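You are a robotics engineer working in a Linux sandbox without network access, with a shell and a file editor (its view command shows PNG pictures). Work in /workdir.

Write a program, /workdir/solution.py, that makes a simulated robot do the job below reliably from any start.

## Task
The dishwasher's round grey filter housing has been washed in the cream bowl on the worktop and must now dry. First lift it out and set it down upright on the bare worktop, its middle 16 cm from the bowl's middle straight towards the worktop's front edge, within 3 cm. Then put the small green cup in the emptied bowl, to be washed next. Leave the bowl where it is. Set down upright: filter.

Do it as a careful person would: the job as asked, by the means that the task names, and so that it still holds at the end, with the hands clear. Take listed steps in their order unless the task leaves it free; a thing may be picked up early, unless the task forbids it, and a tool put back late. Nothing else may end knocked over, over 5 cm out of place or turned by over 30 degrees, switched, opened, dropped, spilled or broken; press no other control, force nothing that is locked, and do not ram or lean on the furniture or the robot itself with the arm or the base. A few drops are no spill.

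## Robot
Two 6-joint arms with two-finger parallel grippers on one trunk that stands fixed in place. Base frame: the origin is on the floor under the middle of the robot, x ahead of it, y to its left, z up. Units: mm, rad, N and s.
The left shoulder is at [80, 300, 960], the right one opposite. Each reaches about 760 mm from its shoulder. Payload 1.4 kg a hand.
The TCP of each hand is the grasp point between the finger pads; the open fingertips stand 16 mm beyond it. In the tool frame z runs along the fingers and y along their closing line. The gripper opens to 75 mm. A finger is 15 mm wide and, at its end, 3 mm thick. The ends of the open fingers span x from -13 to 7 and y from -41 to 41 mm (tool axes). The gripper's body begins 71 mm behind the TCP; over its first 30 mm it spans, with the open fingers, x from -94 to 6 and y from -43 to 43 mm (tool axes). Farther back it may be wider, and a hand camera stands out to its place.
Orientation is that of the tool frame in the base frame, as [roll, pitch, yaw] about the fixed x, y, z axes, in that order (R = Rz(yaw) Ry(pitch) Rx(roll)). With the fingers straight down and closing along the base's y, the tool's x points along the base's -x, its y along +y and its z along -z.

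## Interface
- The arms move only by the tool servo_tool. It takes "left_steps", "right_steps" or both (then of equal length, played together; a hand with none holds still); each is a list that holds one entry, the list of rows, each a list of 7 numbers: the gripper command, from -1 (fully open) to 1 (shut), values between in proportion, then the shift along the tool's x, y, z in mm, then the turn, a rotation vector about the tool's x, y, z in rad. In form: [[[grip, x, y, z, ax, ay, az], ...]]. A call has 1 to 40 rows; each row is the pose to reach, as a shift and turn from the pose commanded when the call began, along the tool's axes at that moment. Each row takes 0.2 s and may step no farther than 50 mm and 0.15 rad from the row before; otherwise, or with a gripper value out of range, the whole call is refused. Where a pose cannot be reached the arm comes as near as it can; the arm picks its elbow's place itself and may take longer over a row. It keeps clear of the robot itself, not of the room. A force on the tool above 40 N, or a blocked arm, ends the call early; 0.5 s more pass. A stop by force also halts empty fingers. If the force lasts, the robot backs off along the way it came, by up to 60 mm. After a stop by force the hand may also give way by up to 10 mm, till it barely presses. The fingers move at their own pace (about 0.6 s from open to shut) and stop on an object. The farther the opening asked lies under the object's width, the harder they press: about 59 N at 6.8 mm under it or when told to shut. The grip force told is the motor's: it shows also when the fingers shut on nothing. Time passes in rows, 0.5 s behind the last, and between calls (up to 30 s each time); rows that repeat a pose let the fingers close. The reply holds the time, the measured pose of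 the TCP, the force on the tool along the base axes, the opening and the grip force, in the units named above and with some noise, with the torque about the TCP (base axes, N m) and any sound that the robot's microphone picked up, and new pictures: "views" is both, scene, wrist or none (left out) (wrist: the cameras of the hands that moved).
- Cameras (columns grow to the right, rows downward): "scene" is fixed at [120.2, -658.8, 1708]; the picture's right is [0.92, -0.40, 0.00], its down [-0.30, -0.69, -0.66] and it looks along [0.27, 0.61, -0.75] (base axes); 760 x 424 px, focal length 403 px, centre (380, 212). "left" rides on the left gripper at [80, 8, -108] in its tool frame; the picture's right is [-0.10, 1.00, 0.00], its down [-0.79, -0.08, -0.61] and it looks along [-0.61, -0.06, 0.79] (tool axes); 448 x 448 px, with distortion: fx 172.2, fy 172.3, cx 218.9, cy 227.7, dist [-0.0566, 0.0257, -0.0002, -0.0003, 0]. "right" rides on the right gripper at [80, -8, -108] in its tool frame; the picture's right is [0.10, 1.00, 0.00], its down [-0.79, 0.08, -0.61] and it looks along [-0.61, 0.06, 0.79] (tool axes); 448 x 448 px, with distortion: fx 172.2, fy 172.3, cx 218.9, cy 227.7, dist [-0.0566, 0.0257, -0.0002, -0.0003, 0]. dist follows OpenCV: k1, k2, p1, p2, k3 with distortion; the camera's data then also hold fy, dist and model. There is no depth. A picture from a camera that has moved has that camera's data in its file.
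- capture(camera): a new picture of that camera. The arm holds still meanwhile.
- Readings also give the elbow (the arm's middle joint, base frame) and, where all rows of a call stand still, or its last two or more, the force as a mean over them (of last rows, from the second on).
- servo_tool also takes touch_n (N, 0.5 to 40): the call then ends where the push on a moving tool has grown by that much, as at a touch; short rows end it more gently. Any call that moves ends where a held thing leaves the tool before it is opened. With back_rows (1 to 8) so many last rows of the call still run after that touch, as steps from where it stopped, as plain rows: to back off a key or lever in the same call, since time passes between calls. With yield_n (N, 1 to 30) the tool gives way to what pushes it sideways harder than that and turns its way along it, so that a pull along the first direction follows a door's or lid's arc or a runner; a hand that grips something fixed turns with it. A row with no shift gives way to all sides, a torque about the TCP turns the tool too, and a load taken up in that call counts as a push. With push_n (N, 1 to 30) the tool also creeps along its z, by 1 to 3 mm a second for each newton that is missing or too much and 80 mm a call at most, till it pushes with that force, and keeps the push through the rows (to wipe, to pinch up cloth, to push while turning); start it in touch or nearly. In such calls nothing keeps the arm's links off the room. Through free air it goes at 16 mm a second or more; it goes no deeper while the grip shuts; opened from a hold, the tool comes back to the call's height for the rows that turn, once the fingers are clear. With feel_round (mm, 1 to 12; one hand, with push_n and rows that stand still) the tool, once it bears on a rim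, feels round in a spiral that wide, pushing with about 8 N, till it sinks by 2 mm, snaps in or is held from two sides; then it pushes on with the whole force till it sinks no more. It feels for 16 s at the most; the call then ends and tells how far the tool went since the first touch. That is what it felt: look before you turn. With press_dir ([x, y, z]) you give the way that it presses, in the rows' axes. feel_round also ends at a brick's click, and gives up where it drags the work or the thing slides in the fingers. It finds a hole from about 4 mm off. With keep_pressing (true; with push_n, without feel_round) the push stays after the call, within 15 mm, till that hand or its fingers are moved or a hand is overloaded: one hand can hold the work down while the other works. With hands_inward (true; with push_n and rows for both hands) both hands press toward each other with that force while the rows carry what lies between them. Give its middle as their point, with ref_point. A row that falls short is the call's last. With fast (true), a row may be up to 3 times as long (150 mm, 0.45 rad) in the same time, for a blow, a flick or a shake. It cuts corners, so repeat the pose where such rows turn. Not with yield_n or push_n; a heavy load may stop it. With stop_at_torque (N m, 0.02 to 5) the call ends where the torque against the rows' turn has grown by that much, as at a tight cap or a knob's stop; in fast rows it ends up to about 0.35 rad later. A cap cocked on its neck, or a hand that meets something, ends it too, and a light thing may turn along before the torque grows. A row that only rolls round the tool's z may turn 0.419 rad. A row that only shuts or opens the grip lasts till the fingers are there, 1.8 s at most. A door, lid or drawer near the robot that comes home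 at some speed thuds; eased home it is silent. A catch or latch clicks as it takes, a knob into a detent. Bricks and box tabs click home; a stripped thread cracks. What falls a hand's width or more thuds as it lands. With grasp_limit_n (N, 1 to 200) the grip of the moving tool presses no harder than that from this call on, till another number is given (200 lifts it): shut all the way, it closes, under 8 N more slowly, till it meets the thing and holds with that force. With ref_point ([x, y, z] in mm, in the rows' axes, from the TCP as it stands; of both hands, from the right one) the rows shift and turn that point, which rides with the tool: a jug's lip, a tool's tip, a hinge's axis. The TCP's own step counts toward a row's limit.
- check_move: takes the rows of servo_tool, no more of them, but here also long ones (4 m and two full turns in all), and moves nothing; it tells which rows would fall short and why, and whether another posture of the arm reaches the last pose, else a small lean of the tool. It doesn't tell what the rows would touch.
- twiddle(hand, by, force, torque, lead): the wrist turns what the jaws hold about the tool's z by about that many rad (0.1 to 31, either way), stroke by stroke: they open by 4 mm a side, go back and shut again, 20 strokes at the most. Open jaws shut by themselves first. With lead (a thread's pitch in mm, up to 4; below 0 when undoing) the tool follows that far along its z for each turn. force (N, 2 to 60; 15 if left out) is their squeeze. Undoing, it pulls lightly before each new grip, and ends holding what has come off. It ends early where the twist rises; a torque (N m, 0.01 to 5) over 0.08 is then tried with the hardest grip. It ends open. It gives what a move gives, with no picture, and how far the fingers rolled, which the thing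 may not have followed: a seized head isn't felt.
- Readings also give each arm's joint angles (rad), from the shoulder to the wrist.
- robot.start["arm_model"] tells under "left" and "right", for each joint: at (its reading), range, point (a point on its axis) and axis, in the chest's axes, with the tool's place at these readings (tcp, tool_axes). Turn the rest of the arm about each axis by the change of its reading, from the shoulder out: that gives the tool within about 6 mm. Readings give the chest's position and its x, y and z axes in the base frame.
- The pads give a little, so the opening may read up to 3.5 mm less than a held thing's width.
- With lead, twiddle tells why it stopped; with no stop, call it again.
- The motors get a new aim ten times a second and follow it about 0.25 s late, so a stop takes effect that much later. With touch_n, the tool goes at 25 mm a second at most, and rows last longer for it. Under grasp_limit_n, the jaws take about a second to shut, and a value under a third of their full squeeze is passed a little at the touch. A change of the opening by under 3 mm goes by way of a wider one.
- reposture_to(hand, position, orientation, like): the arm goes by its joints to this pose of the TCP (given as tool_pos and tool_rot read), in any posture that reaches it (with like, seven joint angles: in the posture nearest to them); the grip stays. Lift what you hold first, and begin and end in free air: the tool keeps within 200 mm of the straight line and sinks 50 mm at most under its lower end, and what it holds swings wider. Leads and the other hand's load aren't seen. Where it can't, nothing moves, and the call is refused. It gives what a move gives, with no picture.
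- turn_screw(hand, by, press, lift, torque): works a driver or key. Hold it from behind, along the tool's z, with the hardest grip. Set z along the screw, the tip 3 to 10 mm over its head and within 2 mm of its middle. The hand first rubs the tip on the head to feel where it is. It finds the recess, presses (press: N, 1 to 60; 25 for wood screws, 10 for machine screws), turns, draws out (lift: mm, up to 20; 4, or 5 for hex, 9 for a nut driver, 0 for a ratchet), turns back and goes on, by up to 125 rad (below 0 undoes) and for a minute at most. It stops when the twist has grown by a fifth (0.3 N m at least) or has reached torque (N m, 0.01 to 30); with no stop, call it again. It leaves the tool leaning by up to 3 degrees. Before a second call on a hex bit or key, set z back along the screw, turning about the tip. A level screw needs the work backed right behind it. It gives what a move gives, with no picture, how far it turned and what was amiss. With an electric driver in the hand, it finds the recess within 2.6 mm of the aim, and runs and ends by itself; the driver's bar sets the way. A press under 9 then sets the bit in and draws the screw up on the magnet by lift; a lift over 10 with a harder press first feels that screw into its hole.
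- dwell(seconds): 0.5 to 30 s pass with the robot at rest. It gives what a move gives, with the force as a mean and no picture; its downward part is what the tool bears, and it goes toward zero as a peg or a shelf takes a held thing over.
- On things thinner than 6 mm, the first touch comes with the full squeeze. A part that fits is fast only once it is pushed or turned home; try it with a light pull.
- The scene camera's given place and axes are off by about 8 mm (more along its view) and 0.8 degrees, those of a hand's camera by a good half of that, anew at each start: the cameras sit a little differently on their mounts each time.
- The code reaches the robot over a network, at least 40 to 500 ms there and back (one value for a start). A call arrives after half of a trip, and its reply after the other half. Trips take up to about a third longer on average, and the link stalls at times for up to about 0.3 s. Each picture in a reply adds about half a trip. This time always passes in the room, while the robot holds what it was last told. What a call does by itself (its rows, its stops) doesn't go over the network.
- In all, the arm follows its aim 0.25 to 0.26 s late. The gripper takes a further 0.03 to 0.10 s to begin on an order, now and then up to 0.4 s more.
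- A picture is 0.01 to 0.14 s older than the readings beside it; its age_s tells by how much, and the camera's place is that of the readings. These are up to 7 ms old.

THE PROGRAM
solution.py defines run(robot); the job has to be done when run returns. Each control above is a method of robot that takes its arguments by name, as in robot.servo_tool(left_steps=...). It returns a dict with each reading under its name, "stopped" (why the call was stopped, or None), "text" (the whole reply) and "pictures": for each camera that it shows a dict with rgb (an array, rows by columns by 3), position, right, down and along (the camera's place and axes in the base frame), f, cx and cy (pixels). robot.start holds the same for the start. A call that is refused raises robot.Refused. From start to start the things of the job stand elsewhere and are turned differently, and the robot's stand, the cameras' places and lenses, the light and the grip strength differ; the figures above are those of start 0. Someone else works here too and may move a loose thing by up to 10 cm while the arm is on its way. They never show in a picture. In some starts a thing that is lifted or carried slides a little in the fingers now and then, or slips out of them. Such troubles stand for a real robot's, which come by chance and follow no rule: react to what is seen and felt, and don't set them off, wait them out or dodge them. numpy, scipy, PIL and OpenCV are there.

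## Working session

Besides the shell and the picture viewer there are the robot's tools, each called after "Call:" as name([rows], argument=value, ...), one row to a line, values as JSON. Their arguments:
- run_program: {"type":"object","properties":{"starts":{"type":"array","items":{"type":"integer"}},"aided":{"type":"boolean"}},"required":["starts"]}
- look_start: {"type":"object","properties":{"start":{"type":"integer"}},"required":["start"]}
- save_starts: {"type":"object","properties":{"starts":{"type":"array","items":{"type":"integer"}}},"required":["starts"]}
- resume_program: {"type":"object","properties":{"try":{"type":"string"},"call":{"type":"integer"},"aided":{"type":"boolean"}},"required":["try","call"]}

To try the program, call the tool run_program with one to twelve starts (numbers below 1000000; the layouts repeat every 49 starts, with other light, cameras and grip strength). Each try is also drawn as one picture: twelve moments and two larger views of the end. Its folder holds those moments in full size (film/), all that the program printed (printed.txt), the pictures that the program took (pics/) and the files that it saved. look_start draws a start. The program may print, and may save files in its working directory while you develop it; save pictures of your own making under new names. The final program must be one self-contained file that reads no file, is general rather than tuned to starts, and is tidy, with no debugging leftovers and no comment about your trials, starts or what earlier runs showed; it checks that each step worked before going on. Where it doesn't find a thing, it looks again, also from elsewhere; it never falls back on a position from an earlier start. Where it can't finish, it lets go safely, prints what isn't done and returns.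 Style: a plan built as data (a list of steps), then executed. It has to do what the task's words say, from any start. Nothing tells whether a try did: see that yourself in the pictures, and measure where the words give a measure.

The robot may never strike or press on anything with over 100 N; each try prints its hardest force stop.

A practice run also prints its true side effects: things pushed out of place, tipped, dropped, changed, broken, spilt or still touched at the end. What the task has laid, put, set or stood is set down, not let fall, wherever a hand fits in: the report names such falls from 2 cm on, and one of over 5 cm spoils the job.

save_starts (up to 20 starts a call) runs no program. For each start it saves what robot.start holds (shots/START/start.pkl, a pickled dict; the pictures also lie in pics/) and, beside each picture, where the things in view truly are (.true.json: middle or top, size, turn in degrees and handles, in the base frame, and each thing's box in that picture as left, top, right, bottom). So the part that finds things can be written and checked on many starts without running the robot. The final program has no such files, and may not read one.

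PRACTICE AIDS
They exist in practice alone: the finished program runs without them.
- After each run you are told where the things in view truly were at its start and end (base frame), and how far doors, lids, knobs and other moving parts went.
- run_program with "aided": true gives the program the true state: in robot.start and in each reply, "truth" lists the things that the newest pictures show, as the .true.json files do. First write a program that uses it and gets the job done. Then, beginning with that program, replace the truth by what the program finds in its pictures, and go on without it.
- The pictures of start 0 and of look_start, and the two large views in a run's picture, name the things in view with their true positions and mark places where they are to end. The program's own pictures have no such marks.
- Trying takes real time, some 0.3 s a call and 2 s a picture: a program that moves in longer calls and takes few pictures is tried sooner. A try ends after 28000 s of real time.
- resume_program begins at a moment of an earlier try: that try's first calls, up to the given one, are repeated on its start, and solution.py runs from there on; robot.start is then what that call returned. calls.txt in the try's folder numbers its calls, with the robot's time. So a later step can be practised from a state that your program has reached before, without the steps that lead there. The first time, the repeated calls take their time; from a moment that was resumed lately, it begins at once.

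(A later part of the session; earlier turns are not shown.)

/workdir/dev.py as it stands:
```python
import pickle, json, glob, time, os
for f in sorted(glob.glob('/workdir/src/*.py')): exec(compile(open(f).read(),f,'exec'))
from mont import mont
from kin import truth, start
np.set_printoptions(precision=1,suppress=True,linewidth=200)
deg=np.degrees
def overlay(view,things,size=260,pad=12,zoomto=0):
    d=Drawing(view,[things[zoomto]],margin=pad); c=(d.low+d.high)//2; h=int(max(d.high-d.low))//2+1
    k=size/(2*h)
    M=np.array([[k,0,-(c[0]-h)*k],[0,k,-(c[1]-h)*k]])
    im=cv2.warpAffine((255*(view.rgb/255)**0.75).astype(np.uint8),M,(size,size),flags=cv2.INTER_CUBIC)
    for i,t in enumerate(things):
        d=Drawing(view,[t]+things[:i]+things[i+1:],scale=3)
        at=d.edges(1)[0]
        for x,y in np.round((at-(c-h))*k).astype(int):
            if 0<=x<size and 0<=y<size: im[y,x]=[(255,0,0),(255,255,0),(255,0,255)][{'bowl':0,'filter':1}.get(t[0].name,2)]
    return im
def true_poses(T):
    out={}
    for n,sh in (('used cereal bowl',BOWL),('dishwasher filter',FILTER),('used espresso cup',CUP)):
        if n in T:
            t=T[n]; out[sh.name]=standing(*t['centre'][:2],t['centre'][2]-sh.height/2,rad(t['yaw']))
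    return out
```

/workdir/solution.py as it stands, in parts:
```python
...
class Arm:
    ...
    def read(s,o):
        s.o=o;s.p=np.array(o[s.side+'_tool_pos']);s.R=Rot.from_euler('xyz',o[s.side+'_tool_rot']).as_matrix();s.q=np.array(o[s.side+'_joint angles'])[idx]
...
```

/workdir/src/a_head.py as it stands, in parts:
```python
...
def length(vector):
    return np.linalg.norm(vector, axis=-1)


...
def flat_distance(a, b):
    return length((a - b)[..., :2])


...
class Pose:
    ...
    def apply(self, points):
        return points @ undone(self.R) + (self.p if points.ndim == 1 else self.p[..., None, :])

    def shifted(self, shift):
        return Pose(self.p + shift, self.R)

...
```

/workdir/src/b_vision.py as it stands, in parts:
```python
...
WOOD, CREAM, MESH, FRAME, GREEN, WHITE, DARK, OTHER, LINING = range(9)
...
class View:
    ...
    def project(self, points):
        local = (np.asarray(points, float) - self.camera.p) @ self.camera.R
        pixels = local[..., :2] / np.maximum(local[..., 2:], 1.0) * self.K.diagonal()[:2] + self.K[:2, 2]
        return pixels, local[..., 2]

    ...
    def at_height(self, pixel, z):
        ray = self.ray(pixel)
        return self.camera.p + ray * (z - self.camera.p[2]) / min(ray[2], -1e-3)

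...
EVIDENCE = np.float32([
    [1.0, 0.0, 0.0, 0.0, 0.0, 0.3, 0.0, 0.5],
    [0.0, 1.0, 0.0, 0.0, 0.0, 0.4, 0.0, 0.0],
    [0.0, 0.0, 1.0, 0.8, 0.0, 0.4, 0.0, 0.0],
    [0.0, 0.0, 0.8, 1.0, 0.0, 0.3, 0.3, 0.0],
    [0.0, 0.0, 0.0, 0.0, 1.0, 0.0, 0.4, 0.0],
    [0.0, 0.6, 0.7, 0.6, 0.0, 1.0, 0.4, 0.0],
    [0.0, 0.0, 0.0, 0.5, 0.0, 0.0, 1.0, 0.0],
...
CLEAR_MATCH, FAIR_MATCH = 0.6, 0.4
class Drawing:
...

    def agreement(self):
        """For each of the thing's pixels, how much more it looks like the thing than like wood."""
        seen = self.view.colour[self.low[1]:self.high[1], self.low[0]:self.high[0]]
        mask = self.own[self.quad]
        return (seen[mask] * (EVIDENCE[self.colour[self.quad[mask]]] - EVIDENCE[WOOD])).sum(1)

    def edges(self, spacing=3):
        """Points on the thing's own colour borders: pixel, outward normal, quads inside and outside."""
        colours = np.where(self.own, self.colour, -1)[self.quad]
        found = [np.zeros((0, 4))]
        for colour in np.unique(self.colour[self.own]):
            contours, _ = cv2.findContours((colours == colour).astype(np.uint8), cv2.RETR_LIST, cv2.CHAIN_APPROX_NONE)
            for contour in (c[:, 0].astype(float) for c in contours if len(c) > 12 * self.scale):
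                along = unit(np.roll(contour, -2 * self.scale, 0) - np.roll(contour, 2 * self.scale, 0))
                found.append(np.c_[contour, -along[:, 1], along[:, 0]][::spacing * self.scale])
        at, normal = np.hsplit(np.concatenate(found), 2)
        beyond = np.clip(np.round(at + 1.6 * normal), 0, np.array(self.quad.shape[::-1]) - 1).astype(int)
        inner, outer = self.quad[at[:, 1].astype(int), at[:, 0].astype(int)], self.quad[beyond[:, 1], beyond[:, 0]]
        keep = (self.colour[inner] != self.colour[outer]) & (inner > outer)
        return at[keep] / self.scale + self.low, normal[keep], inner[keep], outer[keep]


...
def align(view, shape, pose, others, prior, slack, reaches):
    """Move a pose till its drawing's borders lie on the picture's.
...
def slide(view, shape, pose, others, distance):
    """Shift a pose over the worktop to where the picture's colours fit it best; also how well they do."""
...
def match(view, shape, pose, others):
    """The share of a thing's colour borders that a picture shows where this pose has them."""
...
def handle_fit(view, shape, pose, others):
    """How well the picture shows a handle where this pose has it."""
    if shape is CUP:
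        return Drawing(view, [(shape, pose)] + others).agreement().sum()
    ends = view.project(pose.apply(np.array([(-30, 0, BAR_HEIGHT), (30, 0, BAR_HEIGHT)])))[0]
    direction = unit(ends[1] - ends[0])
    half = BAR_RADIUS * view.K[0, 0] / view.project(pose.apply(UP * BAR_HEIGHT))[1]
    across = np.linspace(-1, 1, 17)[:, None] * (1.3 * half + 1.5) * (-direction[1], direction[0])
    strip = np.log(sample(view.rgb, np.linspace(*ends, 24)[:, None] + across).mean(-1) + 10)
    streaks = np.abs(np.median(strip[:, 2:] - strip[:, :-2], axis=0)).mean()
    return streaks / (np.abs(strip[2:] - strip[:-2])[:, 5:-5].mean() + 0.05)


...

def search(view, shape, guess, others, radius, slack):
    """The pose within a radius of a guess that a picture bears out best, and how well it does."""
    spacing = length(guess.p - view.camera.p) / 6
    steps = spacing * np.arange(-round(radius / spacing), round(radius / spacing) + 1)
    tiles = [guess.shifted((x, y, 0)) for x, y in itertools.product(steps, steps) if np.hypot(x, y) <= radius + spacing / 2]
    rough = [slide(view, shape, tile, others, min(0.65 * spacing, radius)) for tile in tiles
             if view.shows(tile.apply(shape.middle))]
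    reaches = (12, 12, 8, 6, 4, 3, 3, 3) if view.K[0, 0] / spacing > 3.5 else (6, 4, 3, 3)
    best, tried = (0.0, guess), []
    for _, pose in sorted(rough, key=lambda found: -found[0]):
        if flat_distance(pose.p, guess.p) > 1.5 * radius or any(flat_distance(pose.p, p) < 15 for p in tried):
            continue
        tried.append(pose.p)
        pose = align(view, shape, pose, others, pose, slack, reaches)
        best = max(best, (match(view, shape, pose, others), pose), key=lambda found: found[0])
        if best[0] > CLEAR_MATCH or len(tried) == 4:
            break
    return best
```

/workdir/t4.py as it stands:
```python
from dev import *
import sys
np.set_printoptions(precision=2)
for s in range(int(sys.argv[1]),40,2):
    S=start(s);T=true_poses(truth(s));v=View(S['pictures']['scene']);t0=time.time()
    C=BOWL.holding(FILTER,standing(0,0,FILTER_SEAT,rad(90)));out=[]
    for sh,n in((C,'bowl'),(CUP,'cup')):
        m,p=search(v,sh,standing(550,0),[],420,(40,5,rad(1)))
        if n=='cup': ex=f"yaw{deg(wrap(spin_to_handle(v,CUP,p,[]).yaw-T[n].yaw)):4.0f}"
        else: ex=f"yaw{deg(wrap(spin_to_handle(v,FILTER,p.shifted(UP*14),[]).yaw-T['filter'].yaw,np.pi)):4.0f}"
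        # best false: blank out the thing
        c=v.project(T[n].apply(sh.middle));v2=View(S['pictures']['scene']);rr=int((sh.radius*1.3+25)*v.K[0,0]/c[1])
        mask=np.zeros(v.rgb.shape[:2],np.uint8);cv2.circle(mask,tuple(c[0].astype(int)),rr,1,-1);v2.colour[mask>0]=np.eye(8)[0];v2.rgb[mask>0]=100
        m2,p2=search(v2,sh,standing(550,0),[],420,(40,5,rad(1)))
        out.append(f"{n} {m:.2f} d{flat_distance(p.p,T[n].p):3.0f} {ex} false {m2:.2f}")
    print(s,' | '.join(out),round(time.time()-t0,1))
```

View /workdir/view/z.png

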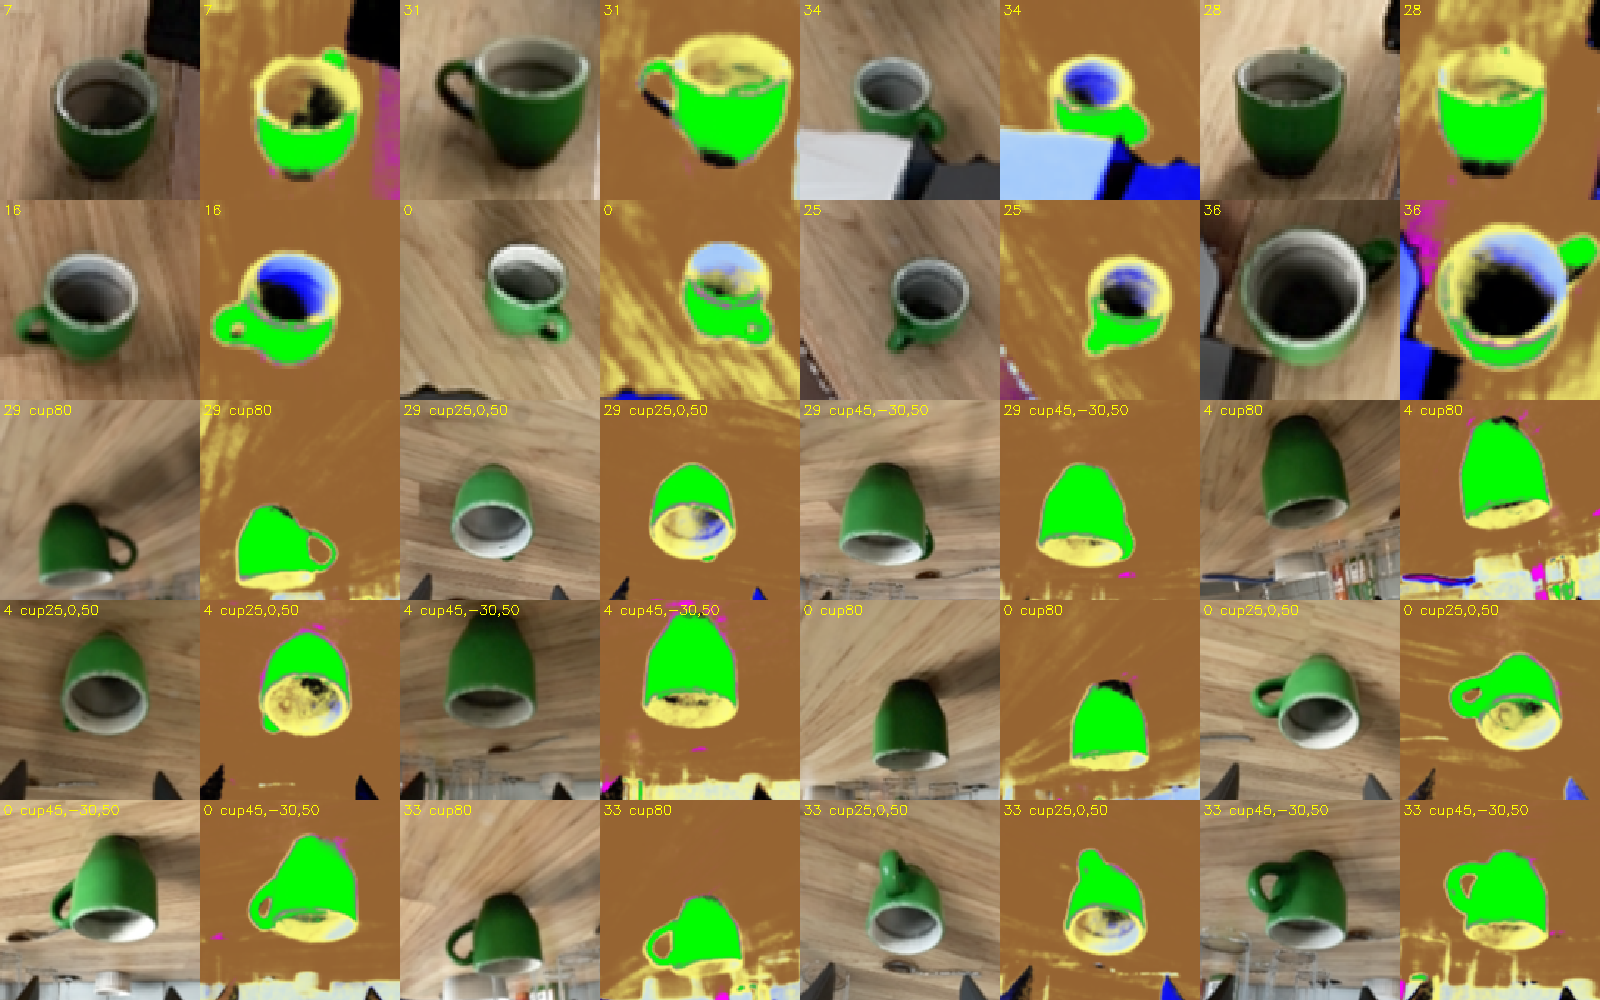

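```bash
cd /workdir && python - <<'E'
s=open('src/b_vision.py').read()
s=s.replace('''    [0.0, 0.6, 0.7, 0.6, 0.0, 1.0, 0.4, 0.0],''','''    [0.0, 0.9, 0.9, 0.7, 0.0, 1.0, 0.4, 0.0],''')
old=s[s.index("    def agreement(self):"):s.index("    def edges(self")]
new='''    def agreement(self):
        """How many of the thing's pixels have its colours in the picture, less a share of those that are wood."""
        seen = self.view.colour[self.low[1]:self.high[1], self.low[0]:self.high[0]]
        mask = self.own[self.quad]
        return (seen[mask] * (EVIDENCE[self.colour[self.quad[mask]]] - 0.3 * EVIDENCE[WOOD])).sum()

'''
s=s.replace(old,new).replace(".agreement().sum()",".agreement()")
old=s[s.index("def search("):]
new='''def tiles(view, shape, guess, radius, spacing):
    """Poses spread round a guess, those just outside the picture drawn in."""
    steps = spacing * np.arange(-round(radius / spacing), round(radius / spacing) + 1)
    for x, y in itertools.product(steps, steps):
        middle = guess.apply(shape.middle) + (x, y, 0)
        pixel, depth = view.project(middle)
        border = min(shape.radius * view.K[0, 0] / max(depth, 1), 60)
        shown = view.at_height(np.clip(pixel, border, view.size - border), middle[2])
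        if np.hypot(x, y) <= radius + spacing / 2 and depth > 40 and length(shown - middle) < spacing:
            yield guess.shifted(shown - guess.apply(shape.middle))


def search(view, shape, guess, others, radius, slack):
    """How well a picture bears out the likeliest pose within a radius of a guess, and that pose."""
    spacing = length(guess.p - view.camera.p) / 6
    rough = [slide(view, shape, tile, others, min(0.7 * spacing, radius))
             for tile in tiles(view, shape, guess, radius, spacing)]
    reaches = (12, 12, 8, 6, 4, 3, 3, 3) if spacing < 80 else (6, 4, 3, 3)
    best, tried = (0.0, guess), []
    for _, pose in sorted(rough, key=lambda found: -found[0]):
        if flat_distance(pose.p, guess.p) > 1.5 * radius or any(flat_distance(pose.p, p) < 15 for p in tried):
            continue
        tried.append(pose.p)
        pose = align(view, shape, pose, others, pose, slack, reaches)
        best = max(best, (match(view, shape, pose, others), pose), key=lambda found: found[0])
        if best[0] > CLEAR_MATCH or len(tried) == 4:
            break
    return best
'''
s=s.replace(old,new)
open('src/b_vision.py','w').write(s)
E
(OMP_NUM_THREADS=1 python t4.py 0 > /tmp/a.txt & OMP_NUM_THREADS=1 python t4.py 1 > /tmp/b.txt; wait); cat /tmp/a.txt /tmp/b.txt | sort -k1,1n
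```

```text
0 bowl 0.59 d 26 yaw  -1 false 0.06 | cup 0.47 d 19 yaw   0 false 0.20 1.1
1 bowl 0.96 d 10 yaw  -0 false 0.00 | cup 0.55 d 13 yaw   1 false 0.24 1.3
2 bowl 0.78 d 14 yaw  -0 false 0.01 | cup 0.77 d  8 yaw  -0 false 0.21 1.0
3 bowl 0.57 d 12 yaw   2 false 0.04 | cup 0.65 d 24 yaw   4 false 0.08 1.4
4 bowl 0.85 d  9 yaw  -0 false 0.02 | cup 0.56 d 19 yaw   1 false 0.21 1.1
5 bowl 0.91 d  8 yaw   0 false 0.04 | cup 0.60 d 19 yaw  -1 false 0.22 1.2
6 bowl 0.88 d 12 yaw   0 false 0.02 | cup 0.51 d 13 yaw   2 false 0.22 1.1
7 bowl 0.56 d 10 yaw  -0 false 0.00 | cup 0.52 d 17 yaw   1 false 0.22 1.3
8 bowl 0.97 d  1 yaw   1 false 0.01 | cup 0.56 d 13 yaw  -2 false 0.11 1.2
9 bowl 0.81 d 20 yaw   0 false 0.00 | cup 0.56 d 24 yaw   2 false 0.20 1.0
10 bowl 0.72 d 20 yaw  -0 false 0.07 | cup 0.56 d 30 yaw  -3 false 0.21 1.0
11 bowl 0.66 d 17 yaw   1 false 0.01 | cup 0.63 d 20 yaw   1 false 0.16 1.1
12 bowl 0.99 d  8 yaw   1 false 0.01 | cup 0.57 d 20 yaw   3 false 0.16 1.0
13 bowl 0.84 d 11 yaw   1 false 0.00 | cup 0.53 d 16 yaw   3 false 0.18 0.9
14 bowl 0.93 d  9 yaw  -2 false 0.04 | cup 0.28 d  3 yaw 135 false 0.18 0.8
15 bowl 0.93 d 21 yaw  -0 false 0.00 | cup 0.52 d 13 yaw  -2 false 0.15 1.0
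16 bowl 0.72 d 31 yaw   0 false 0.03 | cup 0.46 d 14 yaw   0 false 0.44 0.8
17 bowl 0.86 d 13 yaw   0 false 0.00 | cup 0.56 d 21 yaw  -1 false 0.18 1.0
18 bowl 0.90 d 15 yaw   0 false 0.03 | cup 0.58 d  6 yaw  -2 false 0.16 1.1
19 bowl 0.81 d 18 yaw   0 false 0.03 | cup 0.61 d  9 yaw  -2 false 0.20 0.9
20 bowl 0.70 d 16 yaw   0 false 0.02 | cup 0.56 d 21 yaw  -1 false 0.13 1.3
21 bowl 0.90 d 23 yaw   0 false 0.10 | cup 0.58 d 22 yaw   0 false 0.22 0.9
22 bowl 0.94 d 11 yaw  -2 false 0.03 | cup 0.55 d 11 yaw   6 false 0.17 1.5
23 bowl 0.64 d 11 yaw  -0 false 0.01 | cup 0.55 d 24 yaw   2 false 0.17 1.2
24 bowl 0.94 d 12 yaw  -0 false 0.01 | cup 0.60 d 23 yaw   2 false 0.07 1.0
25 bowl 1.00 d 19 yaw   0 false 0.14 | cup 0.49 d 20 yaw  -1 false 0.20 0.8
26 bowl 0.80 d 28 yaw  -0 false 0.02 | cup 0.57 d 33 yaw  -6 false 0.14 1.0
27 bowl 0.68 d  9 yaw  -0 false 0.04 | cup 0.57 d 16 yaw   3 false 0.21 1.2
28 bowl 0.50 d  9 yaw   1 false 0.01 | cup 0.51 d 17 yaw-165 false 0.14 1.3
29 bowl 0.87 d 17 yaw   0 false 0.02 | cup 0.33 d 10 yaw 142 false 0.15 1.0
30 bowl 0.92 d 24 yaw   0 false 0.03 | cup 0.50 d 22 yaw   3 false 0.12 1.0
31 bowl 0.61 d  5 yaw   0 false 0.08 | cup 0.70 d 15 yaw   6 false 0.17 1.2
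32 bowl 0.95 d  4 yaw  -0 false 0.08 | cup 0.53 d 15 yaw   3 false 0.26 1.0
33 bowl 0.78 d  6 yaw   0 false 0.03 | cup 0.50 d  7 yaw  -1 false 0.19 1.1
34 bowl 0.88 d 18 yaw  -0 false 0.03 | cup 0.44 d 10 yaw  -1 false 0.23 0.9
35 bowl 0.88 d 32 yaw   0 false 0.00 | cup 0.57 d 40 yaw  -2 false 0.20 1.1
36 bowl 0.44 d 14 yaw   0 false 0.00 | cup 0.59 d  2 yaw   2 false 0.16 1.3
37 bowl 0.94 d 13 yaw   0 false 0.01 | cup 0.50 d 23 yaw   3 false 0.18 1.1
38 bowl 0.93 d 24 yaw   0 false 0.25 | cup 0.67 d 34 yaw  -4 false 0.24 0.7
39 bowl 0.97 d  7 yaw  -0 false 0.11 | cup 0.57 d 10 yaw   3 false 0.26 1.0
```

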